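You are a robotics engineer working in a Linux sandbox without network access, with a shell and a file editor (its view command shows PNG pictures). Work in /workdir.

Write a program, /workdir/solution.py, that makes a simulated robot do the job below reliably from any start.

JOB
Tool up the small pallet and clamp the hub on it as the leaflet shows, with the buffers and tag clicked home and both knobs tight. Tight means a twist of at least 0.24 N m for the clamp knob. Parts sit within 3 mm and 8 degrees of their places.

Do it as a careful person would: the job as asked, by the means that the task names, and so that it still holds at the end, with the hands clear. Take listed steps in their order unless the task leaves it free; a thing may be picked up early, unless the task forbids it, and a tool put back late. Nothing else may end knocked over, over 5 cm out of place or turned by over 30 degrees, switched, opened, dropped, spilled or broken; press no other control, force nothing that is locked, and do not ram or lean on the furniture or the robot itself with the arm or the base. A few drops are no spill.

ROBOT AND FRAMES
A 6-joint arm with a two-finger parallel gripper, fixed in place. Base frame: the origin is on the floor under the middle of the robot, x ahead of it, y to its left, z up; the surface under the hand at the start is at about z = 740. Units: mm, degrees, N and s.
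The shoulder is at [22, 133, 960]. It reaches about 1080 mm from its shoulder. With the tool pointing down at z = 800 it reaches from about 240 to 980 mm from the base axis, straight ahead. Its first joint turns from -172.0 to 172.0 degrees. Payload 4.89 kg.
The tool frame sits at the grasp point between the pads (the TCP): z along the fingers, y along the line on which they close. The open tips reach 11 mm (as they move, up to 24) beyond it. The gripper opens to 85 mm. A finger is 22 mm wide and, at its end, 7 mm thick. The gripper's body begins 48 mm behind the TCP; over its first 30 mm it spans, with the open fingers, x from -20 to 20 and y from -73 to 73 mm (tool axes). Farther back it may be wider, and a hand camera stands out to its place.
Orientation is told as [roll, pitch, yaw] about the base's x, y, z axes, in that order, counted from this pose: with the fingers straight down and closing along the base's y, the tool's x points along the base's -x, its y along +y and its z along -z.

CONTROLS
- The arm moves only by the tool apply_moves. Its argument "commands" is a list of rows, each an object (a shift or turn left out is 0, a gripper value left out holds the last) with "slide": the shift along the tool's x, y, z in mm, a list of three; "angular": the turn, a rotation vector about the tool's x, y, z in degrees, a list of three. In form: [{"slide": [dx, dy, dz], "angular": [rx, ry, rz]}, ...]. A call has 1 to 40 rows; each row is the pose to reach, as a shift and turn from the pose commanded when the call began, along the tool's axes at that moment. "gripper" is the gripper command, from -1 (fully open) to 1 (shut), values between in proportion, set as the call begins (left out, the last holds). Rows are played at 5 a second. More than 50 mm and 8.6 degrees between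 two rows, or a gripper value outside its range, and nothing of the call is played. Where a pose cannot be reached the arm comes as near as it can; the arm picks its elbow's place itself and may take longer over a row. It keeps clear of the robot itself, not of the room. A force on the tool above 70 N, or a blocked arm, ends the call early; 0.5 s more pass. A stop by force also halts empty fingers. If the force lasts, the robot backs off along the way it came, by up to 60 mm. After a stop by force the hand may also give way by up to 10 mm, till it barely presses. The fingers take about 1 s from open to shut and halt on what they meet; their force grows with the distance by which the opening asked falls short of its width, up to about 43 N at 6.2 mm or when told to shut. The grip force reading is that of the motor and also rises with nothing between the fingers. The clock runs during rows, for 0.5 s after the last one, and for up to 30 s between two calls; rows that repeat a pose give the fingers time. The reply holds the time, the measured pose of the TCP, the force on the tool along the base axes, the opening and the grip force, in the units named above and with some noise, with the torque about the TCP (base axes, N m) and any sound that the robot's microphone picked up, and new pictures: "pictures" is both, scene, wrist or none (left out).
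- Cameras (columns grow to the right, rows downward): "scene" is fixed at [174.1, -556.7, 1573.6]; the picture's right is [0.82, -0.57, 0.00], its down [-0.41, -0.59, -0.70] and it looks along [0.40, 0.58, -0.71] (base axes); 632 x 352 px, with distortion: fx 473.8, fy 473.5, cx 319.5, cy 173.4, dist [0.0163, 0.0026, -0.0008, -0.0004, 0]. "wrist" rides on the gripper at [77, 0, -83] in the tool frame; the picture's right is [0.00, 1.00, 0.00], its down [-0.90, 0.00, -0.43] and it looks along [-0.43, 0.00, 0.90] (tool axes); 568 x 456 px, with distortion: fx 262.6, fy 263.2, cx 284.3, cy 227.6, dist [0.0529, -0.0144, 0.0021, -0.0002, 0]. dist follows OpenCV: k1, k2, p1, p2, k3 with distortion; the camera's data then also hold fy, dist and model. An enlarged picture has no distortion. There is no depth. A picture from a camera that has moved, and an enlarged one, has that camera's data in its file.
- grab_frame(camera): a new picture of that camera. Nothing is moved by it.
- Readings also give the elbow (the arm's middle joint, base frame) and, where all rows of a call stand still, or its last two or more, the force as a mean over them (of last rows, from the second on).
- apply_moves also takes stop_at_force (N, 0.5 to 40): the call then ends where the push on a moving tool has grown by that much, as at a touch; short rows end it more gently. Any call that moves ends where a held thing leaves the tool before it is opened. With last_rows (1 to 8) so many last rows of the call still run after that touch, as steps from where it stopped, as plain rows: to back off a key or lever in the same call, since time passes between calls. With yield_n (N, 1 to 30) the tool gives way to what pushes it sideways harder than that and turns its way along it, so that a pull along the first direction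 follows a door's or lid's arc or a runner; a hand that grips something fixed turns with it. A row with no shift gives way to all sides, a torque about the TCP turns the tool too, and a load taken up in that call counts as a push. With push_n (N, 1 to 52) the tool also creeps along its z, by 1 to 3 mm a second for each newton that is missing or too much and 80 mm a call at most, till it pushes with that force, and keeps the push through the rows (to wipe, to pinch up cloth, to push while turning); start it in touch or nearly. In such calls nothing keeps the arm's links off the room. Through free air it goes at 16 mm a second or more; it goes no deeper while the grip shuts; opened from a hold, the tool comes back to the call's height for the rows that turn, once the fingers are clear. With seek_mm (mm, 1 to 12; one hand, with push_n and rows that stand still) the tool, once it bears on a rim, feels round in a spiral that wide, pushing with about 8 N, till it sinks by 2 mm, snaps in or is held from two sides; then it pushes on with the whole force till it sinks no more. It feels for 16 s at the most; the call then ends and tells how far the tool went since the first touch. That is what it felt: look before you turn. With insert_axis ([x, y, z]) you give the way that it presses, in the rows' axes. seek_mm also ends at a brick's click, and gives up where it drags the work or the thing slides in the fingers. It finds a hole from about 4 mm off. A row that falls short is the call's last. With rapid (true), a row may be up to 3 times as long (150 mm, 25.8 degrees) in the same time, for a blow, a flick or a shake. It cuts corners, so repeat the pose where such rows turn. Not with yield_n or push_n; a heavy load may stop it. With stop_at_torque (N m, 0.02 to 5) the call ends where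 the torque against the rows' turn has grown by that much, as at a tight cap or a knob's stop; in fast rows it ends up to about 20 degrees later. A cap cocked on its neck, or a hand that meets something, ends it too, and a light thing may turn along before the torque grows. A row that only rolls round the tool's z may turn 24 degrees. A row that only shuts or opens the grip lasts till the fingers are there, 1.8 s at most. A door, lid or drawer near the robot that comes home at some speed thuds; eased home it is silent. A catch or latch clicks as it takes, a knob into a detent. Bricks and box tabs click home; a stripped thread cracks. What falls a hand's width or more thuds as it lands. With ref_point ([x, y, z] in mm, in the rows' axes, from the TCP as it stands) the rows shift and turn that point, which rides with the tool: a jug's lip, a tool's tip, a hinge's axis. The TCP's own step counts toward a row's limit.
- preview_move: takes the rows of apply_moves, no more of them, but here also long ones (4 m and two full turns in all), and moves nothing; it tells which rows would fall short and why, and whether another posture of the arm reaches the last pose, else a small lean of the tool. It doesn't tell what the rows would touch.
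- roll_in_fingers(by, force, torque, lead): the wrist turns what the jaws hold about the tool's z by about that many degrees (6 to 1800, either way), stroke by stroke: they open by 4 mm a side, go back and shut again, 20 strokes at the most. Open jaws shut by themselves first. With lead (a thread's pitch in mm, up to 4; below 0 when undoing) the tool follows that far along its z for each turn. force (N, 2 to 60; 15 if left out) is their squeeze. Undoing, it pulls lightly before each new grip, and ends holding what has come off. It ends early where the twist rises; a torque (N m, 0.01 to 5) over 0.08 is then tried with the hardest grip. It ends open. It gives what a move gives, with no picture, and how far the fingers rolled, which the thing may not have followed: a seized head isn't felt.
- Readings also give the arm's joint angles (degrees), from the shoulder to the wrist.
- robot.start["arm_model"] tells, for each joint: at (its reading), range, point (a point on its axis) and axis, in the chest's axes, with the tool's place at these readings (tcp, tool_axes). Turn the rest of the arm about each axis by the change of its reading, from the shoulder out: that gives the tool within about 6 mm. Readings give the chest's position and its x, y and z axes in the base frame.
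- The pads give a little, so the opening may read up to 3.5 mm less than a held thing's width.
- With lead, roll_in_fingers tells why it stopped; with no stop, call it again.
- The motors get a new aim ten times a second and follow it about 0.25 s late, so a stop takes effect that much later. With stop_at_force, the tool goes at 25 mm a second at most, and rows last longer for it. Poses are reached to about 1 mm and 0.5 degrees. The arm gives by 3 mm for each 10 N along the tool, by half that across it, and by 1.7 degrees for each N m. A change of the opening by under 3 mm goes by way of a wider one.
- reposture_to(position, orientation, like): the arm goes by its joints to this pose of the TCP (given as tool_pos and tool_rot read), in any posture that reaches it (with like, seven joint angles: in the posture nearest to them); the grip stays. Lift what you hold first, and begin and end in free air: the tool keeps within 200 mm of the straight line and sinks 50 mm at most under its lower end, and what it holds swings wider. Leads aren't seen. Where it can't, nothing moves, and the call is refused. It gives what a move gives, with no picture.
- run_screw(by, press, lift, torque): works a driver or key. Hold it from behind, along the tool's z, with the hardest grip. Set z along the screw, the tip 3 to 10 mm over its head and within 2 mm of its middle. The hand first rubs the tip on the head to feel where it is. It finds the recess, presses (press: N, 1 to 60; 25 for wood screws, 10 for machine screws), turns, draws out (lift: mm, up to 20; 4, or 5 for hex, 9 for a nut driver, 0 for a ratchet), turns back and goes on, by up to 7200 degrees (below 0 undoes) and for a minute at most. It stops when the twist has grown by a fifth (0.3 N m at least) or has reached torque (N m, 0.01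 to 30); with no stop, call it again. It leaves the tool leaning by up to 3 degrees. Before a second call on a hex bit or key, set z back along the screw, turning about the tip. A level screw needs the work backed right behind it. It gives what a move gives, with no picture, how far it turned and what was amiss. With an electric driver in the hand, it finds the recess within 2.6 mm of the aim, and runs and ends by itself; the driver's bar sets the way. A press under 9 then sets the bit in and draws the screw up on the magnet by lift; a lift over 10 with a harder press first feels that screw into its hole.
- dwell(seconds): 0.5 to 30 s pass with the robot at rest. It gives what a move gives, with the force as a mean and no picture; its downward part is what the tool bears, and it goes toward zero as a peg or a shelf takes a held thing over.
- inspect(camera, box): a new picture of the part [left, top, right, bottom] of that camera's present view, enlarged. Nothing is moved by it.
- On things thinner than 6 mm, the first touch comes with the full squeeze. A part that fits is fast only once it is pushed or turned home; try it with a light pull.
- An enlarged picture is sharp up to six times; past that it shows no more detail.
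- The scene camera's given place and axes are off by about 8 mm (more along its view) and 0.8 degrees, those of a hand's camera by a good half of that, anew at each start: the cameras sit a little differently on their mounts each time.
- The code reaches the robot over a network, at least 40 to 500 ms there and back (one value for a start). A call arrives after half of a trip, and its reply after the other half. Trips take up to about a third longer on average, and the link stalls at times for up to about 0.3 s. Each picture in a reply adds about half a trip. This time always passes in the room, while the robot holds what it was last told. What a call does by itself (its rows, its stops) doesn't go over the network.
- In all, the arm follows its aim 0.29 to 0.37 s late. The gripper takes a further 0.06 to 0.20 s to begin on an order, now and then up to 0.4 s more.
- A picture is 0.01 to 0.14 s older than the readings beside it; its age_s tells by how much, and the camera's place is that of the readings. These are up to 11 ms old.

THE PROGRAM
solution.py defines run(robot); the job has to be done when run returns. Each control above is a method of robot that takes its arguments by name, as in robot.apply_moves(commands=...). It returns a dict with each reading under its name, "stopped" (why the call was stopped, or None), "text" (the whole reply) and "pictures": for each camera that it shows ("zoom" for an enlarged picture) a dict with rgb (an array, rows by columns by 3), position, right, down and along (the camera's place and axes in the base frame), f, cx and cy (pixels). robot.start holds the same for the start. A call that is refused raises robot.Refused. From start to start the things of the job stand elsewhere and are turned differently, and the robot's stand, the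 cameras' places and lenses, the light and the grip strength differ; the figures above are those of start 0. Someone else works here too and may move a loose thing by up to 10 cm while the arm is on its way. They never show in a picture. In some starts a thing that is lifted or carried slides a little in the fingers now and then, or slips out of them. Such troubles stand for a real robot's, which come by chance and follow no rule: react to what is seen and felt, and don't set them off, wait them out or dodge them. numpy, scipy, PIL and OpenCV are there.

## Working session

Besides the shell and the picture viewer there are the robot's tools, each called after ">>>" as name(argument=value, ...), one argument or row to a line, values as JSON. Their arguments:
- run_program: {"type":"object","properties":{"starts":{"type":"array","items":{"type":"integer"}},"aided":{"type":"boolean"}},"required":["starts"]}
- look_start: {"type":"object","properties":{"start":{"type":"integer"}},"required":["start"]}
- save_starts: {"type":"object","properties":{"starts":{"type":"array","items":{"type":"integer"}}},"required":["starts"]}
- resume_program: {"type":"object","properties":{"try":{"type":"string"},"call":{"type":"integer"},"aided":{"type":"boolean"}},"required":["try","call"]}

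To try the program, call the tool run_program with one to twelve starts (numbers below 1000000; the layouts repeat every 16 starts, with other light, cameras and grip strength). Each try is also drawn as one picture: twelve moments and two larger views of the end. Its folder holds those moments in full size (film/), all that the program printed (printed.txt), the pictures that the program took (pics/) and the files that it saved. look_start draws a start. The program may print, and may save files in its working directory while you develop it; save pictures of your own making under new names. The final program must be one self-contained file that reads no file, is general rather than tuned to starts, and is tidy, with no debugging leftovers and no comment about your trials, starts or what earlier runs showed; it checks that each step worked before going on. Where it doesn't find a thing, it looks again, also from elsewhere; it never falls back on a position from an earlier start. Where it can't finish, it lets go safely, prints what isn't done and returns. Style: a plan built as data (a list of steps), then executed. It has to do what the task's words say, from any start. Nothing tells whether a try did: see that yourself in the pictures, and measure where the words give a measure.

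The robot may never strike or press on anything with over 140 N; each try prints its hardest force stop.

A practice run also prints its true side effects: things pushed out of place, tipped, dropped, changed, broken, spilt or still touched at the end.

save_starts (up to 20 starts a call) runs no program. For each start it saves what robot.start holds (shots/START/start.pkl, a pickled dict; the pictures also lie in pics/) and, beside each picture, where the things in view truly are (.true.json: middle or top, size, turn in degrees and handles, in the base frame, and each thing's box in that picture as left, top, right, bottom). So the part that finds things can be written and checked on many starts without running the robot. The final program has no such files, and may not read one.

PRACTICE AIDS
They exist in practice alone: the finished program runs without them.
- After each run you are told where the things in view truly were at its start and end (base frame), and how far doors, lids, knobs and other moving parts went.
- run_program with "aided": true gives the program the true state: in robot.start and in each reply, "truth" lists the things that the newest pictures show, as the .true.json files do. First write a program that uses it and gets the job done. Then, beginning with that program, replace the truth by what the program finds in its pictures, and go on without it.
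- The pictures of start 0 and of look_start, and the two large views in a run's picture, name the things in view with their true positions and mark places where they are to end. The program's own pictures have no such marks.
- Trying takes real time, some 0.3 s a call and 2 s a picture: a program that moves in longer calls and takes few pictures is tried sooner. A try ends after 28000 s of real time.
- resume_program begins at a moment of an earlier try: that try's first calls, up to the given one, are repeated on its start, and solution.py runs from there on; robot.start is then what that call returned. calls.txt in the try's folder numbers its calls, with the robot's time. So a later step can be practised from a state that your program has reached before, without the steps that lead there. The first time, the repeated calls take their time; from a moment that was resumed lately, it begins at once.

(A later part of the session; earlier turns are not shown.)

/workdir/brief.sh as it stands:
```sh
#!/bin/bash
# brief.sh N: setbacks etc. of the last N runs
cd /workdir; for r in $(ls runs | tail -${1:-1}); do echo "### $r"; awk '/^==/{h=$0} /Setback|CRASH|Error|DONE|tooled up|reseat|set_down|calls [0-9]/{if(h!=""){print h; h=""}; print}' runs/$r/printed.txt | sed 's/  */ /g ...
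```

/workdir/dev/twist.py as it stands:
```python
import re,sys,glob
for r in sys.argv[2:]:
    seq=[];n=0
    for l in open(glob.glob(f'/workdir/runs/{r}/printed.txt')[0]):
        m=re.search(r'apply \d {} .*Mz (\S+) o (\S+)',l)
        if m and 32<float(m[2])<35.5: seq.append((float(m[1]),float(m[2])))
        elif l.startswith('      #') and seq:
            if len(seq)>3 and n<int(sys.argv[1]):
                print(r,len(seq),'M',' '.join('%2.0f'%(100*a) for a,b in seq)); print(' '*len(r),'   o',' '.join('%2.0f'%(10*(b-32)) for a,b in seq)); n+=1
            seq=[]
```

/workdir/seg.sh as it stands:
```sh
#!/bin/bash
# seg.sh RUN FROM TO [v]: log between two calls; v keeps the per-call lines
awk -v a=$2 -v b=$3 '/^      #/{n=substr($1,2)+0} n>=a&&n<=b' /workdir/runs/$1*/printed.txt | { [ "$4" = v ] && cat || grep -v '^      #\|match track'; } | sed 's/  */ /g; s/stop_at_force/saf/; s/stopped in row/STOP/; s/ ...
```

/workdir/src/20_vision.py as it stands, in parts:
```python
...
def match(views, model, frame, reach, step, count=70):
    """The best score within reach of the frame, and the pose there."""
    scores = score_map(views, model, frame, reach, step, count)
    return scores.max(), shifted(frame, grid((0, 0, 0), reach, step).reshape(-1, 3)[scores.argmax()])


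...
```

>>> run_program(
  starts=[13,14,15,6,4],
)

```text
start 13: the program ran to its end; ended at 1322 s after 512 calls; force stops 0; side effects: none; picture: runs/019_start13/film.png
truly, at the start (base frame, mm): small pallet middle [686.0, 229.0, 773.0], turned -97.0 degrees; rest pad middle [801.0, 694.0, 752.0], turned -66.0 degrees; rest pad middle [642.0, 395.0, 752.0], turned -159.0 degrees; rest pad middle [546.0, 317.0, 752.0], turned -90.0 degrees; centre pin middle [455.0, 672.0, 763.0], turned 149.0 degrees; index pin middle [720.0, 414.0, 758.0], turned -130.0 degrees; heel post middle [503.0, 252.0, 762.0], turned 44.0 degrees; strap clamp middle [466.0, 367.0, 746.0], turned 60.0 degrees; heel post middle [638.0, -166.0, 762.0], turned -8.0 degrees; strap clamp middle [417.0, 99.0, 746.0], turned 74.0 degrees; flanged hub middle [780.0, 560.0, 756.0], turned -90.0 degrees; corner buffer middle [831.0, -7.0, 753.0], turned 5.0 degrees; corner buffer middle [541.0, 242.0, 753.0], turned -1.0 degrees; corner buffer middle [685.0, -177.0, 753.0], turned -156.0 degrees; corner buffer middle [544.0, -137.0, 753.0], turned 8.0 degrees; data tag middle [497.0, 162.0, 750.0], turned -32.0 degrees
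truly, at the end (base frame, mm): small pallet middle [686.0, 229.0, 773.0], turned -97.0 degrees; rest pad middle [664.0, 201.0, 758.0], turned 163.0 degrees; centre pin middle [686.0, 229.0, 769.0], turned 112.0 degrees; index pin middle [651.0, 233.0, 764.0], turned -137.0 degrees; heel post middle [699.0, 324.0, 768.0], turned 106.0 degrees; strap clamp middle [696.0, 299.0, 789.0], turned 83.0 degrees; heel post middle [674.0, 135.0, 768.0], turned -65.0 degrees; strap clamp middle [678.0, 160.0, 789.0], turned -98.0 degrees; flanged hub middle [686.0, 229.0, 787.0], turned -97.0 degrees; corner buffer middle [605.0, 133.0, 760.0], turned -112.0 degrees; corner buffer middle [632.0, 343.0, 760.0], turned 92.0 degrees; corner buffer middle [767.0, 326.0, 760.0], turned -103.0 degrees; corner buffer middle [740.0, 116.0, 760.0], turned -10.0 degrees; data tag middle [628.0, 293.0, 759.0], turned 111.0 degrees; clamp knob middle [694.0, 293.0, 808.0], turned -169.0 degrees; clamp knob middle [678.0, 166.0, 808.0], turned 54.0 degrees
                                                                                                                                                                                                                                                                                                                                                                                                                                                                                                                                                                                                                                                                                                                                                                                                                                                                                                                                                                                                                                                                                                                                                                                                                                                                                                                                                                                                  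                                                                                                                                                                                                                                                                                                                                                                                                                                                                                                                                                                                                                                                                                                                                                                                                                                                                                                                                                                                                                                                                                                                                                              calls 512 pics 161 cpu 97 real 1051

start 14: the program ran to its end; ended at 1328 s after 477 calls; force stops 0; side effects: none; picture: runs/019_start14/film.png
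truly, at the start (base frame, mm): small pallet middle [610.0, 137.0, 773.0], turned -124.0 degrees; rest pad middle [441.0, 267.0, 752.0], turned 81.0 degrees; rest pad middle [779.0, 389.0, 752.0], turned -159.0 degrees; rest pad middle [462.0, 353.0, 752.0], turned -39.0 degrees; centre pin middle [541.0, 435.0, 763.0], turned 112.0 degrees; index pin middle [495.0, 398.0, 758.0], turned 172.0 degrees; heel post middle [777.0, -51.0, 762.0], turned 71.0 degrees; strap clamp middle [598.0, 329.0, 746.0], turned -165.0 degrees; heel post middle [751.0, -305.0, 762.0], turned -39.0 degrees; strap clamp middle [491.0, -50.0, 746.0], turned 179.0 degrees; flanged hub middle [767.0, 551.0, 756.0], turned -93.0 degrees; corner buffer middle [813.0, -124.0, 753.0], turned -80.0 degrees; corner buffer middle [629.0, -295.0, 753.0], turned -74.0 degrees; corner buffer middle [783.0, 65.0, 753.0], turned -125.0 degrees; corner buffer middle [663.0, -56.0, 761.0], turned 90.0 degrees; data tag middle [730.0, -261.0, 750.0], turned -11.0 degrees
truly, at the end (base frame, mm): small pallet middle [609.0, 138.0, 773.0], turned -124.0 degrees; rest pad middle [576.0, 123.0, 758.0], turned -53.0 degrees; centre pin middle [609.0, 138.0, 769.0], turned 78.0 degrees; index pin middle [580.0, 158.0, 764.0], turned 148.0 degrees; heel post middle [662.0, 218.0, 768.0], turned 127.0 degrees; strap clamp middle [569.0, 79.0, 789.0], turned -124.0 degrees; heel post middle [554.0, 58.0, 768.0], turned -123.0 degrees; strap clamp middle [649.0, 197.0, 789.0], turned 56.0 degrees; flanged hub middle [609.0, 138.0, 787.0], turned -124.0 degrees; corner buffer middle [606.0, 12.0, 760.0], turned -134.0 degrees; corner buffer middle [493.0, 88.0, 760.0], turned 172.0 degrees; corner buffer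 middle [724.0, 188.0, 760.0], turned -109.0 degrees; corner buffer middle [612.0, 264.0, 760.0], turned -174.0 degrees; data tag middle [585.0, 221.0, 759.0], turned 145.0 degrees; clamp knob middle [644.0, 191.0, 808.0], turned 6.0 degrees; clamp knob middle [573.0, 85.0, 808.0], turned -94.0 degrees
                                                                                                                                                                                                                                                                                                                                                                                                                                                                                                                                                                                                                                                                                                                                                                                                                                                                                                                                                                                                                                                                                                                                                                                                                                                                                                                                                                                                                                                                                                                                                                                                                                                                                                                                                                                                                                                                                                                                                                                                                                                                                                                                                                                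                                                                                                                                                                                                                                                                                                                                                                                calls 477 pics 157 cpu 97 real 1043

start 15: the program ran to its end; ended at 1355 s after 565 calls; force stops 0; side effects: none; picture: runs/019_start15/film.png
truly, at the start (base frame, mm): small pallet middle [665.0, 269.0, 773.0], turned -92.0 degrees; rest pad middle [695.0, 720.0, 752.0], turned -35.0 degrees; rest pad middle [841.0, 547.0, 752.0], turned 55.0 degrees; rest pad middle [594.0, 758.0, 752.0], turned 152.0 degrees; centre pin middle [728.0, 542.0, 763.0], turned -25.0 degrees; index pin middle [745.0, 728.0, 758.0], turned -102.0 degrees; heel post middle [575.0, -65.0, 762.0], turned 14.0 degrees; strap clamp middle [765.0, 474.0, 746.0], turned 116.0 degrees; heel post middle [478.0, 21.0, 762.0], turned 95.0 degrees; strap clamp middle [530.0, 149.0, 746.0], turned -97.0 degrees; flanged hub middle [420.0, 481.0, 756.0], turned 117.0 degrees; corner buffer middle [819.0, -151.0, 753.0], turned 165.0 degrees; corner buffer middle [794.0, -96.0, 753.0], turned 70.0 degrees; corner buffer middle [841.0, -57.0, 753.0], turned 104.0 degrees; corner buffer middle [415.0, 94.0, 753.0], turned -46.0 degrees; data tag middle [818.0, 25.0, 750.0], turned -64.0 degrees
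truly, at the end (base frame, mm): small pallet middle [664.0, 270.0, 773.0], turned -92.0 degrees; rest pad middle [645.0, 239.0, 758.0], turned 101.0 degrees; centre pin middle [664.0, 270.0, 769.0], turned -26.0 degrees; index pin middle [629.0, 271.0, 764.0], turned 16.0 degrees; heel post middle [667.0, 366.0, 768.0], turned 102.0 degrees; strap clamp middle [666.0, 341.0, 789.0], turned 88.0 degrees; heel post middle [661.0, 174.0, 768.0], turned 33.0 degrees; strap clamp middle [662.0, 199.0, 789.0], turned -92.0 degrees; flanged hub middle [665.0, 270.0, 787.0], turned 88.0 degrees; corner buffer middle [736.0, 373.0, 760.0], turned -117.0 degrees; corner buffer middle [729.0, 161.0, 760.0], turned 58.0 degrees; corner buffer middle [600.0, 378.0, 760.0], turned -148.0 degrees; corner buffer middle [593.0, 166.0, 760.0], turned -158.0 degrees; data tag middle [600.0, 328.0, 759.0], turned -36.0 degrees; clamp knob middle [662.0, 206.0, 808.0], turned -117.0 degrees; clamp knob middle [666.0, 334.0, 808.0], turned -167.0 degrees
                                                                                                                                                                                                                                                                                                                                                                                                                                                                                                                                                                                                                                                                                                                                                                                                                                                                                                                                                                                                                                                                                                                                                                                                                                                                                                                                                                                                   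                                                                                                                                                                                                                                                                                                                                                                                                                                                                                                                                                                                                                                                                                                                                                                                                                                                                                                                                                                                                                                                                                                                                                            calls 565 pics 181 cpu 119 real 1089

start 6: the program ran to its end; ended at 1297 s after 514 calls; force stops 0; side effects: none; picture: runs/019_start6/film.png
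truly, at the start (base frame, mm): small pallet middle [656.0, 210.0, 773.0], turned -3.0 degrees; rest pad middle [502.0, 339.0, 752.0], turned -139.0 degrees; rest pad middle [832.0, 310.0, 752.0], turned 0.0 degrees; rest pad middle [746.0, 384.0, 752.0], turned 175.0 degrees; centre pin middle [919.0, 448.0, 763.0], turned -27.0 degrees; index pin middle [602.0, 381.0, 758.0], turned -166.0 degrees; heel post middle [520.0, -59.0, 762.0], turned 13.0 degrees; strap clamp middle [833.0, 627.0, 746.0], turned -152.0 degrees; heel post middle [745.0, -206.0, 762.0], turned -95.0 degrees; strap clamp middle [487.0, 48.0, 746.0], turned 44.0 degrees; flanged hub middle [825.0, 495.0, 756.0], turned -99.0 degrees; corner buffer middle [829.0, -18.0, 753.0], turned 32.0 degrees; corner buffer middle [645.0, -200.0, 753.0], turned 88.0 degrees; corner buffer middle [826.0, 157.0, 753.0], turned -156.0 degrees; corner buffer middle [563.0, -39.0, 753.0], turned -119.0 degrees; data tag middle [605.0, 36.0, 750.0], turned -142.0 degrees
truly, at the end (base frame, mm): small pallet middle [656.0, 209.0, 773.0], turned -3.0 degrees; rest pad middle [658.0, 245.0, 758.0], turned -122.0 degrees; centre pin middle [657.0, 209.0, 769.0], turned -126.0 degrees; index pin middle [655.0, 175.0, 764.0], turned 171.0 degrees; heel post middle [753.0, 204.0, 768.0], turned 40.0 degrees; strap clamp middle [586.0, 213.0, 789.0], turned 177.0 degrees; heel post middle [561.0, 214.0, 768.0], turned 102.0 degrees; strap clamp middle [728.0, 206.0, 789.0], turned -3.0 degrees; flanged hub middle [656.0, 209.0, 787.0], turned -93.0 degrees; corner buffer middle [766.0, 272.0, 760.0], turned 109.0 degrees; corner buffer middle [759.0, 136.0, 760.0], turned 135.0 degrees; corner buffer middle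 [554.0, 283.0, 760.0], turned -28.0 degrees; corner buffer middle [547.0, 147.0, 760.0], turned 167.0 degrees; data tag middle [597.0, 146.0, 759.0], turned 133.0 degrees; clamp knob middle [593.0, 213.0, 808.0], turned 63.0 degrees; clamp knob middle [720.0, 206.0, 808.0], turned 148.0 degrees
                                                                                                                                                                                                                                                                                                                                                                                                                                                                                                                                                                                                                                                                                                                                                                                                                                                                                                                                                                                                                                                                                                                                                                                                                                                                                                                                                                                                                                                                                                                                                                                                                                                                                                                                                                                                                                                                                                                                                                                                                                                                                                                                                                                       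                                                                                                                                                                                                                                                                                                                                                                        calls 514 pics 165 cpu 101 real 1020

start 4: the program ran to its end; ended at 1352 s after 554 calls; force stops 0; side effects: none; picture: runs/019_start4/film.png
truly, at the start (base frame, mm): small pallet middle [559.0, 252.0, 773.0], turned -80.0 degrees; rest pad middle [547.0, 636.0, 752.0], turned 120.0 degrees; rest pad middle [638.0, 438.0, 752.0], turned -11.0 degrees; rest pad middle [535.0, 580.0, 752.0], turned -170.0 degrees; centre pin middle [686.0, 669.0, 763.0], turned -42.0 degrees; index pin middle [707.0, 279.0, 758.0], turned -110.0 degrees; heel post middle [708.0, 224.0, 762.0], turned 36.0 degrees; strap clamp middle [534.0, 470.0, 746.0], turned -15.0 degrees; heel post middle [811.0, -77.0, 762.0], turned 12.0 degrees; strap clamp middle [524.0, -105.0, 746.0], turned 12.0 degrees; flanged hub middle [764.0, 585.0, 756.0], turned -89.0 degrees; corner buffer middle [809.0, -27.0, 753.0], turned -6.0 degrees; corner buffer middle [774.0, 74.0, 753.0], turned -35.0 degrees; corner buffer middle [710.0, 143.0, 753.0], turned 101.0 degrees; corner buffer middle [462.0, 68.0, 753.0], turned -98.0 degrees; data tag middle [608.0, -192.0, 750.0], turned -151.0 degrees
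truly, at the end (base frame, mm): small pallet middle [557.0, 251.0, 773.0], turned -80.0 degrees; rest pad middle [544.0, 217.0, 758.0], turned -161.0 degrees; centre pin middle [557.0, 252.0, 769.0], turned -99.0 degrees; index pin middle [523.0, 245.0, 764.0], turned -114.0 degrees; heel post middle [573.0, 156.0, 768.0], turned -44.0 degrees; strap clamp middle [545.0, 322.0, 789.0], turned 101.0 degrees; heel post middle [539.0, 346.0, 768.0], turned 123.0 degrees; strap clamp middle [569.0, 181.0, 789.0], turned -81.0 degrees; flanged hub middle [557.0, 252.0, 787.0], turned -80.0 degrees; corner buffer middle [471.0, 344.0, 760.0], turned 134.0 degrees; corner buffer middle [605.0, 368.0, 760.0], turned -5.0 degrees; corner buffer middle [642.0, 159.0, 760.0], turned 51.0 degrees; corner buffer middle [508.0, 135.0, 760.0], turned -168.0 degrees; data tag middle [482.0, 295.0, 759.0], turned -101.0 degrees; clamp knob middle [568.0, 188.0, 808.0], turned 17.0 degrees; clamp knob middle [545.0, 314.0, 808.0], turned 162.0 degrees
                                                                                                                                                                                                                                                                                                                                                                                                                                                                                                                                                                                                                                                                                                                                                                                                                                                                                                                                                                                                                                                                                                                                                                                                                                                                                                                                                                                                  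                                                                                                                                                                                                                                                                                                                                                                                                                                                                                                                                                                                                                                                                                                                                                                                                                                                                                                                                                                                                                                                                                                                                                             calls 554 pics 180 cpu 109 real 1103
```

```bash
cd /workdir; ./brief.sh 5; python3 dev/twist.py 4 $(ls runs | tail -5) | grep ' M ' | cut -c1-200; for p in "corner" "data" "index" "centre" "rest" "heel" "flanged" "strap" "clamp"; do echo -n "$p: "; cat runs/019*/printed.txt | awk -v p=$p '/^== /{on=($2==p); first=1} on&&/lower left/{printf "%s%.1f", (first?" | ":","), $3; first=0}' | cut -c1-400; echo; done
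```

```text
### 019_start13
== rest pad (-31.18, -18) call 233
 set_down [-9.02 0.82 33.1 ] ax[26.2 0. ] yaw72.0
== clamp knob (64, 0) call 508
The pallet is tooled up, and the hub is clamped.
 calls 512 pics 161 cpu 97 real 1051
### 019_start14
== clamp knob (64, 0) call 473
The pallet is tooled up, and the hub is clamped.
 calls 477 pics 157 cpu 97 real 1043
### 019_start15
== index pin (0, -35) call 165
 set_down [-6.03 0.11 33.1 ] ax[21.2 0.1] yaw71.3
== rest pad (0, 36) call 225
Setback: the rest pad was not where it had been seen.
== rest pad (0, 36) call 243
 set_down [ 4.64 0.38 33.4 ] ax[-13. 0.2] yaw-139.2
== rest pad (-31.18, -18) call 283
 set_down [-8.86 0.62 33.5 ] ax[26.1 -0.4] yaw-33.1
== rest pad (31.18, -18) call 321
 set_down [ 1.49 0.36 34.96] ax[-27.1 0. ] yaw-90.0
== clamp knob (64, 0) call 561
The pallet is tooled up, and the hub is clamped.
 calls 565 pics 181 cpu 119 real 1089
### 019_start4
== flanged hub (0, 0) call 318
Setback: the flanged hub did not go into its place.
== flanged hub (0, 0) call 336
Setback: the flanged hub did not go into its place.
== flanged hub (0, 0) call 353
 set_down [ 1.07 -0.34 39.44] ax[-0.9 0.2] yaw-150.6
== strap clamp (-71, 0) call 381
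Setback: a move ended early (stopped in row 10: the held thing left the tool; the commanded pose is now the measured one).
== strap clamp (71, 0) call 424
 set_down [-7.31 0.11 11.47] ax[52.8 -0. ] yaw89.9
== clamp knob (64, 0) call 550
The pallet is tooled up, and the hub is clamped.
 calls 554 pics 180 cpu 109 real 1103
### 019_start6
== centre pin (0, 0) call 191
 set_down [-14.76 -0.69 38.04] ax[30.2 0.4] yaw-34.1
== strap clamp (-71, 0) call 368
 set_down [ 3.9 -0.63 28.08] ax[-18.2 -0.1] yaw-0.1
== clamp knob (64, 0) call 510
The pallet is tooled up, and the hub is clamped.
 calls 514 pics 165 cpu 101 real 1020
019_start13 5 M 17 28 36 55 57
019_start13 5 M 36 32 45 43 48
019_start14 11 M 33 39 38 35 35 37 38 36 44 39 47
019_start15 4 M 21 48 46 37
019_start15 8 M 33 36 33 35 36 40 42 43
019_start4 9 M 26 35 31 43 30 28 32 21 18
019_start4 5 M 31 34 40 42 43
corner:  | 9.2,-0.7 | -0.2 | -0.8 | -0.6 | -0.4 | -0.3 | -0.4 | -0.5 | 10.2,0.2 | -0.2 | 0.1 | -0.4 | 0.1 | -0.9 | 0.0 | -0.1 | 8.1,-0.6 | -1.1 | 0.1 | 7.6,-1.1

data:  | 7.2,1.1 | 0.2 | 0.2 | 0.8 | 6.2,0.6

index:  | -0.8 | -0.9 | -0.9 | -0.9 | -0.9

centre:  | -0.6 | -1.0 | -0.2 | -0.4 | -1.3

rest:  | -1.1 | -1.9 | 7.2,-1.3 | -1.5 | -2.7 | 8.6,-1.5 | 6.6,-1.1 | -2.1 | 8.1,-1.9 | -0.6 | -1.9 | -0.5 | -1.9 | 0.0 | -1.2

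heel:  | 7.0,-0.6 | -0.5 | -1.7 | -0.4 | -1.5 | -1.2 | 1.3 | -0.6 | 6.4,-1.0 | -0.1

flanged:  | -0.8 | -0.4 | 0.1 | 26.4 | 3.4,2.7,3.0,3.0,2.9 | -0.3 | -0.4

strap:  | 10.3,-0.8 | 10.6,10.4,10.5,-0.8 | -0.7 | -0.8 | 10.1,-0.9 | 10.5,-0.7 | -0.7 | -0.7 | -1.1 | -0.5

clamp:  | 8.2,8.2,5.5 | 9.3,6.7 | 6.8 | 7.0 | 6.2 | 5.5 | 5.8 | 6.4 | 8.9,6.5 | 6.2
```

View /workdir/runs/019_start14/film.png

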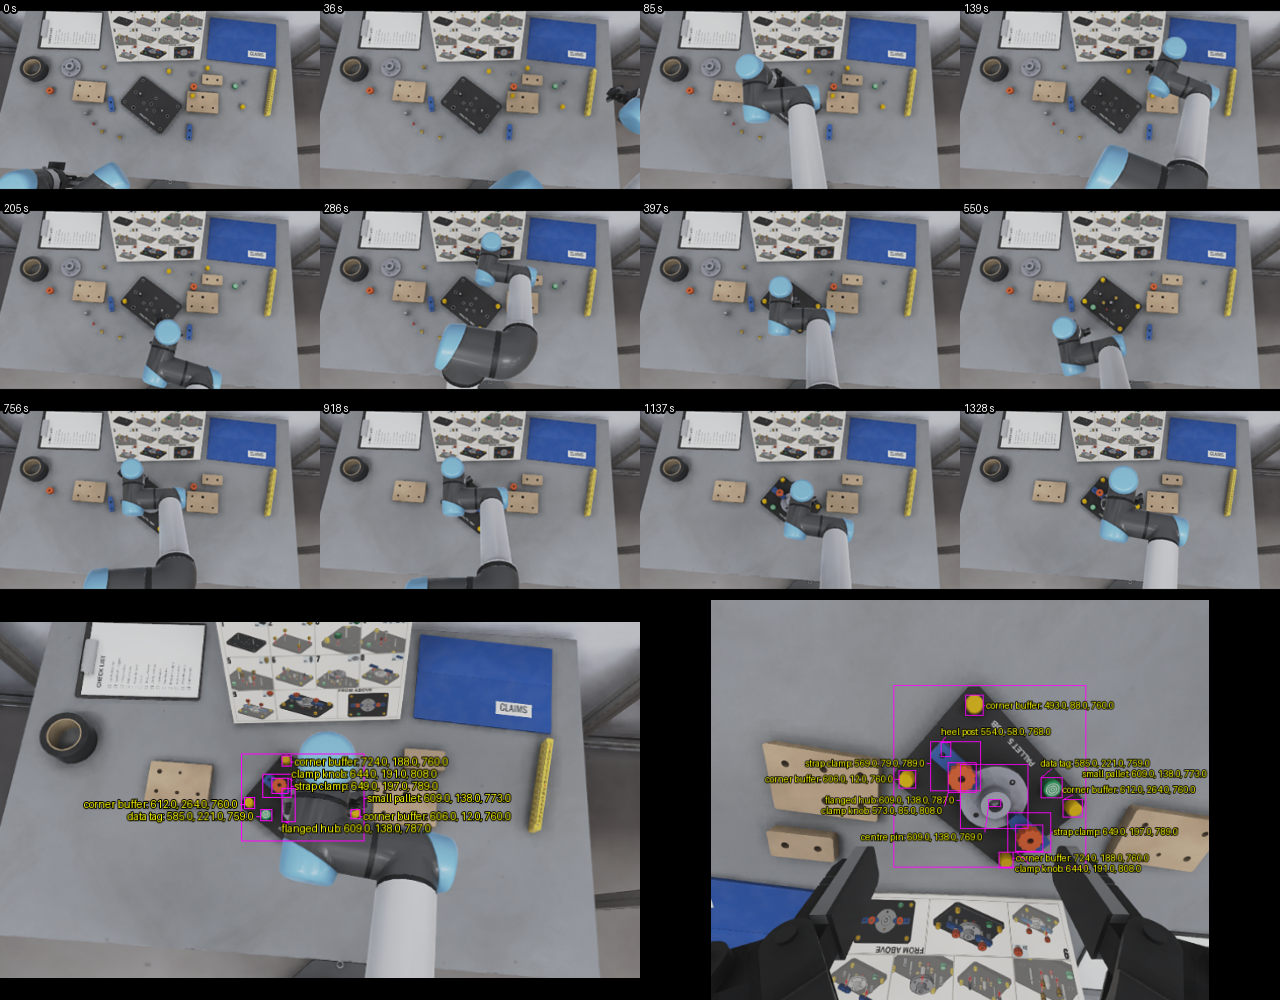

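```bash
cd /workdir && ./seg.sh 019_start4 318 381 v | grep -v 'match track\|pic[0-9]' | cut -c1-150 | head -70; echo; W=300 ./seg.sh 019_start15 225 262; W=300 ./seg.sh 019_start4 381 440; for r in 14 6; do grep 'apply 1 {} ' runs/019_start$r/printed.txt | awk '{print $1, $(NF-2), $NF}' | tr '\n' ';'; echo; done
```

```text
 pallet [556.9 251.8 740.8] lean0.0 yaw-79.8
 match examine likeness 1.1 [573.4 157.1 747.9] lean0.0 yaw-79.8
 examine [0. 0. 0.] 0.59
== flanged hub (0, 0) call 318 t584.2 cpu82
 grasp [31.45 3. ] r 915
 #319 t586.7 apply 1 {'gripper': -1.0} [567.3, 177.0, 874.5] [0.2, -0.4, -69.4] F [0.3, -0.4, 0.2] Mz 0.03 o 84.8 
 #320 t591.1 apply 18 {} [756.8, 580.1, 900.0] [0.1, -3.1, 31.3] F [-0.8, 1.4, -0.5] Mz 0.01 o 84.8 
 match locate likeness 1.11 [763.5 584.5 741.2] lean0.0 yaw1.5
 grasp [31.45 3. ] r 915
 #322 t594.1 apply 1 {'gripper': -0.22} [756.9, 580.0, 900.1] [0.1, -3.2, 31.3] F [1.1, 0.5, 0.1] Mz 0.01 o 51.9 
 #323 t596.3 apply 7 {} [760.8, 582.6, 827.2] [0.1, -3.2, 31.3] F [0.1, 1.0, 0.2] Mz -0.03 o 51.9 
 match pick likeness 1.13 [763.5 584.5 741.1] lean0.0 yaw1.5
 #325 t600.1 apply 11 {'saf': 8} [763.5, 582.7, 776.4] [0.1, -3.1, 31.3] F [0.2, 0.2, -0.3] Mz 0.01 o 51.9 
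 #326 t601.5 apply 1 {'gripper': 1.0} [763.4, 582.9, 776.8] [0.1, -3.0, 31.3] F [-0.5, -0.1, 0.6] Mz -0.03 o 40.4 
 inhand 0 [ 0.96 -0.16 35.74] ax[-2.9 0.1] yaw-150.2 exp [ 0.94 -0.04 35.74] ax[-3. 0.1] yaw-150.2
 #328 t603.6 apply 5 {'saf': 15} [763.7, 583.5, 791.7] [0.1, -3.0, 31.3] F [-0.5, -0.3, -3.1] Mz 0.02 o 40.4 
 #329 t607.7 apply 16 {} [606.6, 292.5, 924.2] [0.2, -2.6, 39.9] F [-0.1, 0.2, -2.2] Mz -0.01 o 40.4 
 pallet [557.2 251.3 740.6] lean0.0 yaw-79.9
 #331 t610.3 apply 7 {} [556.2, 251.6, 858.9] [0.2, -2.6, 39.9] F [0.4, 0.1, -2.7] Mz 0.02 o 40.4 
 pallet [557.1 251.4 740.6] lean0.0 yaw-79.9
 inhand 0 [ 4.48 -2.91 36.69] ax[-2.3 0.1] yaw-150.1 exp [ 0.96 -0.16 35.74] ax[-2.9 0.1] yaw-150.2
 #334 t613.3 apply 7 {'saf': 6} [557.2, 256.1, 835.9] [0.2, -2.6, 39.9] F [0.2, -0.1, -3.8] Mz 0.0 o 40.4 
 #335 t614.7 apply 25 {'saf': 5} [557.4, 255.6, 835.9] [0.2, -2.6, 39.9] F [-0.2, 0.4, -1.8] Mz 0.0 o 40.4 STOP 4
 lower left 26.44 xy [-0.08 0.24] []
 #336 t617.7 apply 11 {'saf': 15} [557.2, 255.9, 881.9] [0.1, -2.2, 39.9] F [-0.2, 0.0, -2.8] Mz 0.01 o 40.4 
Setback: the flanged hub did not go into its place.
== flanged hub (0, 0) call 336 t617.7 cpu85
 #337 t620.0 apply 7 {} [606.9, 294.1, 921.4] [0.1, -2.1, 39.9] F [-0.7, 0.1, -2.9] Mz 0.01 o 40.4 
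 pallet [556.8 251.6 740.6] lean0.0 yaw-79.9
 #339 t622.6 apply 7 {} [556.9, 255.4, 860.5] [0.1, -2.2, 39.9] F [-0.8, -0.1, -3.3] Mz -0.05 o 40.4 
 pallet [556.8 251.6 740.6] lean0.0 yaw-79.9
 inhand 0 [ 1.07 -0.34 39.44] ax[-0.9 0.2] yaw-150.6 exp [ 4.48 -2.91 36.69] ax[-2.3 0.1] yaw-150.1
 #342 t625.4 apply 6 {'saf': 6} [557.4, 251.7, 837.8] [0.4, -1.0, 39.3] F [0.1, 0.6, -2.2] Mz -0.03 o 40.4 
 #343 t630.5 apply 25 {'saf': 5} [556.4, 251.3, 815.4] [0.4, -1.0, 39.3] F [0.5, -0.1, -2.3] Mz -0.01 o 40.4 STOP 22
 lower left 3.37 xy [-0.66 -0.57] []
 #344 t636.1 apply 24 {'saf': 12} [557.6, 252.4, 814.8] [0.2, -1.1, 39.3] F [1.3, -0.7, 2.8] Mz 0.02 o 40.4 
 #345 t637.5 apply 6 {'saf': 5} [557.2, 252.2, 814.7] [0.4, -1.1, 39.3] F [0.6, -0.4, -2.7] Mz 0.02 o 40.4 STOP 4
 lower left 2.67 xy [-0.4 -0.2] []
 #346 t643.1 apply 24 {'saf': 12} [556.7, 252.0, 815.0] [0.3, -1.0, 39.5] F [1.3, 1.8, 2.4] Mz -0.02 o 40.4 
 #347 t644.4 apply 6 {'saf': 5} [556.6, 251.9, 815.0] [0.3, -0.9, 39.5] F [0.3, -0.7, -2.7] Mz -0.03 o 40.4 STOP 3
 lower left 2.97 xy [-0.1 -0.1] []
 #348 t650.0 apply 24 {'saf': 12} [556.6, 252.2, 814.9] [0.2, -1.0, 39.5] F [-0.4, 1.9, 3.5] Mz 0.02 o 40.4 
 #349 t651.3 apply 6 {'saf': 5} [556.6, 252.0, 815.0] [0.2, -1.0, 39.5] F [-0.1, -0.5, -1.5] Mz 0.01 o 40.4 STOP 3
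 lower left 2.97 xy [ 0. -0.2] []
 #350 t656.9 apply 24 {'saf': 12} [557.2, 252.3, 814.9] [0.2, -0.7, 39.5] F [-0.7, 2.4, 2.3] Mz 0.0 o 40.4 
 #351 t658.2 apply 6 {'saf': 5} [557.1, 252.3, 814.9] [0.1, -0.6, 39.4] F [0.1, -0.3, -1.7] Mz -0.02 o 40.4 STOP 3
 lower left 2.87 xy [-0.1 0. ] []
 #352 t663.8 apply 24 {'saf': 12} [557.0, 252.5, 814.8] [0.1, -0.9, 39.2] F [-1.3, 1.5, 3.8] Mz 0.0 o 40.4 
 #353 t666.8 apply 11 {'saf': 15} [557.3, 251.8, 859.0] [0.1, -0.8, 39.2] F [-0.3, -0.3, -3.5] Mz -0.01 o 40.4 
Setback: the flanged hub did not go into its place.
== flanged hub (0, 0) call 353 t666.8 cpu86
 set_down [ 1.07 -0.34 39.44] ax[-0.9 0.2] yaw-150.6
 #354 t670.4 apply 11 {} [718.6, 372.4, 804.6] [0.2, -1.1, 20.1] F [0.3, 0.2, -2.5] Mz -0.04 o 40.4 
 inhand 0 [ 3.53 -0.92 39.82] ax[-2.3 0.3] yaw-150.9 exp [ 1.07 -0.34 39.44] ax[-0.9 0.2] yaw-150.6
 #356 t672.7 apply 6 {'saf': 4} [719.7, 373.4, 785.7] [0.0, -2.8, 20.1] F [0.4, 0.7, -2.2] Mz -0.01 o 40.4 
 #357 t674.7 apply 25 {'saf': 2.5} [720.0, 373.2, 783.8] [0.1, -2.8, 20.1] F [-0.1, 0.0, -2.3] Mz 0.01 o 40.4 STOP 7
 #358 t675.9 apply 1 {'gripper': -0.23} [720.0, 373.3, 783.8] [0.0, -2.8, 20.1] F [-1.1, -0.1, 0.0] Mz 0.02 o 52.4 
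 #359 t678.1 apply 7 {} [718.6, 372.6, 828.6] [0.0, -2.8, 20.1] F [0.1, -0.1, -0.1] Mz 0.03 o 52.4 
== flanged hub (0, 0) call 359 t678.1 cpu87
 grasp [20.97 0. ] r 756
 #360 t679.9 apply 1 {'gripper': -1.0} [718.6, 372.5, 828.5] [0.0, -2.8, 20.1] F [0.7, 0.5, 0.2] Mz 0.0 o 85.3 
 #361 t682.1 apply 7 {} [774.1, 393.7, 869.0] [-0.4, 0.0, 20.8] F [-0.1, -0.2, 0.1] Mz 0.03 o 85.3 
 match locate likeness 0.85 [721.3 373.7 741.4] lean0.5 yaw-5.7
 grasp [14.97 0. ] r 759
 #363 t684.2 apply 1 {'gripper': -0.22} [774.0, 393.6, 868.9] [-0.3, 0.0, 20.8] F [0.7, 0.7, 0.4] Mz -0.06 o 52.3 
 #364 t686.6 apply 7 {} [720.7, 373.7, 832.0] [0.0, 0.2, 15.1] F [-0.5, 0.3, 0.2] Mz 0.01 o 52.3 
 match pick likeness 1.11 [721. 373.8 740.8] lean0.0 yaw84.3
 #366 t690.7 apply 12 {'saf': 8} [720.6, 373.1, 779.7] [0.2, 0.0, 14.3] F [0.1, 0.9, 0.5] Mz -0.05 o 52.3 
 #367 t692.1 apply 1 {'gripper': 1.0} [720.6, 373.4, 779.8] [0.2, 0.0, 14.3] F [0.4, 1.1, -0.4] Mz 0.0 o 39.3 
 inhand 0 [-0.42 -0.22 38.4 ] ax[0. 0.2] yaw109.9 exp [-0.54 -0.07 38.99] ax[0. 0.2] yaw110.0

 pallet [663.8 269.3 740.7] lean0.0 yaw-92.0
 match examine likeness 1.0 [663.6 268.7 747.6] lean0.0 yaw-92.0
 examine [0. 0. 0.] 0.57
== rest pad (0, 36) call 225 t404.9 cpu69
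 grasp [50. 3.] r 928
 match locate likeness 1.0 [593.3 758.2 740.9] lean0.0 yaw0.0
 grasp [50. 3.] r 927
 match pick likeness 0.53 [593.3 758.2 740.5] lean0.0 yaw0.0
 stock rest pad 1.12 [695. 721. 753.]; clamp knob 1.08 [517. 621. 754.]; rest pad 0.91 [532. 824. 749.] LEAN90
Setback: the rest pad was not where it had been seen.
== rest pad (0, 36) call 243 t435.4 cpu82
 grasp [40. 13.] r 961
 match locate likeness 1.04 [694.5 720.8 740.5] lean0.0 yaw0.0
 grasp [40. 13.] r 960
 match pick likeness 1.13 [694.7 720.8 740.4] lean0.0 yaw0.0
 inhand 0 [ 4.64 0.38 33.4 ] ax[-13. 0.2] yaw-139.2 exp [ 4.18 -0.03 33.45] ax[-13.1 0.1] yaw-139.1
 set_down [ 4.64 0.38 33.4 ] ax[-13. 0.2] yaw-139.2
 inhand 0 [ 4.37 0.3 33.79] ax[-13.1 0.3] yaw-139.3 exp [ 4.64 0.38 33.4 ] ax[-13. 0.2] yaw-139.2
== rest pad (0, 36) call 259 t476.8 cpu86
 grasp [29.97 0. ] r 551
 match locate likeness 0.88 [484.3 351.7 740.6] lean0.2 yaw-20.0
 grasp [29.97 0. ] r 550
 pallet [556.8 251.6 740.7] lean0.0 yaw-79.9
 match examine likeness 1.12 [556.7 251.5 772.4] lean0.0 yaw-79.5
 examine [0. 0. 0.] 0.86
== strap clamp (-71, 0) call 381 t715.8 cpu89
 grasp [11.91 0. ] r 475
 match locate likeness 1.09 [ 523.2 -104.6 740.2] lean0.0 yaw11.8
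 grasp [11.91 0. ] r 475
 match pick likeness 1.15 [ 523.1 -104.7 740.5] lean0.0 yaw11.9
 inhand 0 [-1.48 -0.14 26.63] ax[ 0.2 -0.1] yaw179.8 exp [-1.01 0.01 26.64] ax[ 0. -0.1] yaw-180.0
Setback: a move ended early (STOP 10: the held thing left the tool; the commanded pose is now the measured one).
== strap clamp (-71, 0) call 392 t736.1 cpu90
 stock strap clamp 1.03 [539. -60. 753.] LEAN90
 grasp [-14.98 0. ] r 667
 match locate likeness 1.08 [533. 470. 740.3] lean0.0 yaw-15.0
 grasp [-14.98 0. ] r 667
 match pick likeness 1.15 [533. 470.1 740.8] lean0.0 yaw-15.0
 inhand 0 [ 0.22 -0.12 27.21] ax[-0.3 0.1] yaw-179.9 exp [ 0.36 -0.01 27.16] ax[-0.3 0.1] yaw-180.0
 pallet [557.3 251.9 740.8] lean0.0 yaw-79.8
 pallet [557.1 251.7 740.5] lean0.0 yaw-79.8
 inhand 0 [ 0.23 -0.12 27.14] ax[-0.2 0.1] yaw-179.9 exp [ 0.22 -0.12 27.21] ax[-0.3 0.1] yaw-179.9
 lower left -0.68 xy [0.97 0.25] []
 pallet [557. 251.5 740.9] lean0.0 yaw-79.8
 match examine likeness 1.04 [544.6 321.9 784.4] lean0.0 yaw100.4
 examine [0. 0. 0.] 0.76
== strap clamp (71, 0) call 424 t790.9 cpu95
 grasp [283.11 23. ] r 483
 match locate likeness 1.05 [540.4 -66.5 752. ] lean90.0 yaw13.2
 grasp [283.11 23. ] r 483
 match pick likeness 1.03 [540.3 -66.1 752.8] lean90.0 yaw13.1
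 inhand 0 [-7.31 0.11 11.47] ax[52.8 -0. ] yaw89.9 exp [-7.72 0. 11.54] ax[52.7 -0. ] yaw90.0
 set_down [-7.31 0.11 11.47] ax[52.8 -0. ] yaw89.9
 inhand 0 [-7.39 -0.1 11.57] ax[52.9 -0. ] yaw89.9 exp [-7.31 0.11 11.47] ax[52.8 -0. ] yaw89.9
#445 0.3 32.8;#446 0.46 32.8;#447 0.53 32.8;#461 0.33 32.8;#462 0.39 32.8;#463 0.38 32.8;#464 0.35 32.8;#465 0.35 32.8;#466 0.37 32.8;#467 0.38 32.8;#468 0.36 32.8;#469 0.44 32.8;#470 0.39 32.8;#471 0.47 32.8;
#490 0.45 32.7;#491 0.49 33.4;#492 0.47 33.4;#506 0.38 32.4;#507 0.46 32.4;#508 0.45 32.4;
```

```bash
cd /workdir && cat > dev/slides.py <<'EOF'
import re,glob,numpy as np,sys
def vec(s): return np.array(s.split(),float)
def events(pat):
    for f in sorted(glob.glob(f'/workdir/runs/{pat}/printed.txt')):
        L=open(f).read().split('\n'); part=None;n=0
        for i,l in enumerate(L):
            if l.startswith('=='): part=' '.join(l.split()[1:3])
            m=re.match(r' +#(\d+) pic',l)
            if m: n=int(m[1])
            m=re.match(r' +inhand \S+ \[(.*?)\] ax\[(.*?)\] yaw(\S+) exp \[(.*?)\] ax\[(.*?)\] yaw(\S+)',l)
            if m and 'gripper' not in L[i-2]:
                lefts=[]
                for k in L[i+1:]:
                    if k.startswith('==') or 'inhand' in k: break
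                    q=re.match(r' +lower left (\S+)',k)
                    if q: lefts.append(float(q[1]))
                yield f.split('/')[-2],n,part,vec(m[1]),vec(m[2]),float(m[3]),vec(m[4]),vec(m[5]),float(m[6]),lefts
if __name__=='__main__':
    c=0
    for r,n,part,p,a,y,p0,a0,y0,lefts in events(sys.argv[1]):
        c+=1
        if np.abs(p-p0).max()>0.8: print(r,n,part,(p-p0).round(1),(a-a0).round(1),'tilt',a0[0],lefts[:5])
    print(c)
EOF
python3 dev/slides.py '01[5-9]*'
```

```text
015_start1 337 heel post [ 0.2 -0.  -0.8] [0.8 0. ] tilt -0.6 [-1.24]
015_start1 406 strap clamp [0.2 0.  3.5] [1. 0.] tilt -0.4 [-0.46]
015_start2 160 data tag [ 0.8  0.  -0.7] [-0.7  0. ] tilt -0.1 [0.32]
015_start2 293 rest pad [-0.6  0.1  1. ] [-0.7 -0.2] tilt -27.2 []
015_start6 114 corner buffer [-0.6  0.   1. ] [-0.3  0.1] tilt -0.3 [-0.01]
015_start6 232 centre pin [-0.8 -0.1  0.5] [ 0.5 -0.1] tilt 0.0 [-0.89]
015_start6 265 centre pin [ 3.2 -0.5  0.2] [-1.  -0.1] tilt 0.2 [18.2, 18.2, 17.6, 17.5, 17.3]
015_start6 287 centre pin [-1.4  0.2  1.2] [-0.7  0.1] tilt -0.8 [15.99, 15.99, 15.79, 15.69, 15.49]
015_start6 309 centre pin [-1.3 -0.1  0.4] [0.1 0. ] tilt -1.5 [15.55, 15.45, 15.35, 14.65, 13.65]
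015_start6 331 centre pin [-2.   0.5  0.7] [ 0.9 -0.1] tilt -1.4 [13.15, 13.25, 13.25, 13.35, 13.35]
015_start6 353 centre pin [-2.9  0.1  0.8] [2.6 0. ] tilt -0.5 [2.41, 10.21, 12.31, 2.81, 2.61]
016_start10 131 corner buffer [-0.4  0.   0.9] [-0.3  0.1] tilt -0.2 [0.86]
016_start10 200 data tag [ 0.9  0.  -0.9] [-0.6  0.1] tilt -0.1 [-0.26]
016_start10 361 heel post [ 0.5  0.2 -1.1] [0.5 0. ] tilt -0.1 [-1.55]
016_start12 114 corner buffer [-0.5  0.   0.9] [-0.3  0.1] tilt 0.1 [0.43]
016_start12 137 corner buffer [-0.7  0.1  1.3] [-0.4  0. ] tilt -0.1 [0.3]
016_start12 229 rest pad [-0.4 -0.   1.3] [0.5 0. ] tilt 0.0 [-0.82]
016_start12 464 clamp knob [-0.2  0.   2.1] [-0.3  0. ] tilt 0.1 [6.53]
016_start3 154 corner buffer [0.9 0.2 0.2] [0.4 0. ] tilt 0.1 [8.82, 8.92, 9.02, 9.02, 8.92]
016_start3 176 corner buffer [-2.9 -0.6  1.3] [0.6 0. ] tilt 0.5 [7.43, 7.63, 7.63, 7.53, 7.33]
016_start3 198 corner buffer [-1.   0.1  0.6] [3. 0.] tilt 1.1 [8.08, 7.88, 7.88, 7.88, 7.78]
016_start5 293 centre pin [-0.8 -0.1  0.7] [0.2 0.2] tilt 0.2 [-0.29]
016_start5 339 rest pad [-1.   0.1  0.6] [1.2 0. ] tilt 0.3 [-1.64]
016_start7 330 rest pad [-1.  -0.  -0.2] [2. 0.] tilt 30.6 []
016_start7 382 heel post [ 0.3  0.1 -1. ] [0.6 0. ] tilt 0.2 [-1.34]
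016_start7 406 heel post [ 0.1  0.  -0.8] [0.8 0. ] tilt -0.2 [-0.8]
016_start7 561 clamp knob [-0.5  0.   0.8] [-0.1 -0. ] tilt -0.1 [7.1]
017_start11 161 corner buffer [-1.  -0.   0.6] [0.4 0. ] tilt 22.0 []
017_start11 400 centre pin [-1.   0.1  1. ] [ 0.1 -0.1] tilt 52.7 []
017_start11 689 flanged hub [2.  0.1 0.4] [-6.6  0. ] tilt 0.2 [6.08, 5.58, 5.58, 5.58, 5.78]
017_start11 726 flanged hub [-0.2  0.1  1.3] [-0.6 -0.1] tilt -6.4 []
017_start11 821 strap clamp [2.1 0.4 1.5] [-0.8  0. ] tilt -0.2 [23.98, 12.98, 12.58, 12.68, 12.88]
017_start11 858 strap clamp [-2.  -0.3  2.3] [0.8 0. ] tilt -1.0 []
017_start11 925 strap clamp [ 0.  -0.   1.1] [1.4 0. ] tilt 0.0 [11.99, 11.99, 1.99]
017_start4 250 data tag [ 1.1  0.  -1.1] [-0.7 -0.1] tilt 0.1 [0.0]
017_start4 366 rest pad [ 1.6 -0.2  1.7] [-0.9  0. ] tilt 0.2 [11.07, 9.07, 11.17, 11.17, 11.17]
017_start4 436 heel post [ 0.  -0.1 -0.8] [ 0.9 -0.1] tilt -0.2 [-0.81]
017_start5 299 heel post [ 0.3  0.1 -1.3] [0.8 0. ] tilt -0.3 [-1.23]
017_start5 322 heel post [ 0.5 -0.  -0.9] [0.3 0.1] tilt 11.6 [-0.86]
017_start8 284 rest pad [-0.9  0.   0.6] [1.2 0. ] tilt 0.1 [-0.4]
017_start8 307 heel post [ 0.8  0.2 -1.7] [0.7 0. ] tilt -0.5 [-1.44]
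017_start8 382 strap clamp [ 0.4 -0.   2.2] [-1.2 -0. ] tilt 0.0 [10.57, 10.67, 10.37, 10.77, 10.47]
017_start8 560 clamp knob [-0.5 -0.   0.9] [-0.3  0. ] tilt 0.2 [9.38, 9.68, 9.68, 6.78]
017_start8 595 clamp knob [ 0.1 -0.   2.8] [-0.5  0. ] tilt 0.3 [6.1]
017_start9 327 heel post [ 0.3  0.1 -1.1] [0.6 0. ] tilt -0.1 [-1.51]
017_start9 351 heel post [ 0.4  0.  -1.4] [ 0.9 -0.1] tilt -0.2 [-1.33]
017_start9 371 flanged hub [ 1.  -0.1  0.6] [0.  0.1] tilt 21.5 []
019_start13 204 centre pin [-1.   0.1  1.3] [-0.6  0. ] tilt 0.4 [-0.61]
019_start13 311 heel post [ 0.2 -0.3 -1. ] [0.9 0. ] tilt -0.3 [6.98, -0.62]
019_start13 463 clamp knob [-0.6 -0.   1. ] [-0.4  0. ] tilt 0.2 [9.35, 6.65]
019_start14 245 rest pad [ 0.2  0.  -0.8] [0.8 0. ] tilt -0.0 [-2.66]
019_start14 313 heel post [ 0.2  0.  -0.9] [0.8 0.2] tilt -0.3 [-0.41]
019_start15 218 centre pin [-0.8  0.   0.9] [-0.2  0. ] tilt 0.1 [-0.17]
019_start15 295 rest pad [ 0.3 -0.1 -0.9] [0.6 0. ] tilt 26.1 []
019_start15 377 heel post [ 0.6  0.1 -1.4] [ 0.7 -0.1] tilt 0.1 [-1.5]
019_start15 399 heel post [ 0.4  0.1 -1. ] [ 0.6 -0.1] tilt -0.1 [-1.19]
019_start4 267 rest pad [-0.9  0.2  0.7] [0.8 0. ] tilt -0.0 [-0.48]
019_start4 289 heel post [ 0.5 -0.1  1.3] [1.  0.1] tilt -0.1 [1.32]
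019_start4 333 flanged hub [ 3.5 -2.8  0.9] [0.6 0. ] tilt -2.9 [26.44]
019_start4 341 flanged hub [-3.4  2.6  2.8] [1.4 0.1] tilt -2.3 [3.37, 2.67, 2.97, 2.97, 2.87]
019_start4 355 flanged hub [ 2.5 -0.6  0.4] [-1.4  0.1] tilt -0.9 []
019_start6 68 corner buffer [ 0.4 -0.1  2. ] [0. 0.] tilt -0.1 [8.13, -0.57]
019_start6 114 corner buffer [-0.7 -0.   1.3] [-0.4  0. ] tilt -0.4 [0.11]
019_start6 204 centre pin [-1.  -0.1  0.3] [ 0.2 -0.1] tilt 30.2 []
019_start6 380 strap clamp [-0.8  0.   1. ] [0.4 0.1] tilt -18.2 []
019_start6 444 clamp knob [-0.7  0.   1.1] [-0.4  0. ] tilt -0.1 [8.95, 6.45]
019_start6 471 clamp knob [-0.7  0.   0.9] [0.2 0. ] tilt 0.0 [6.22]
364
```

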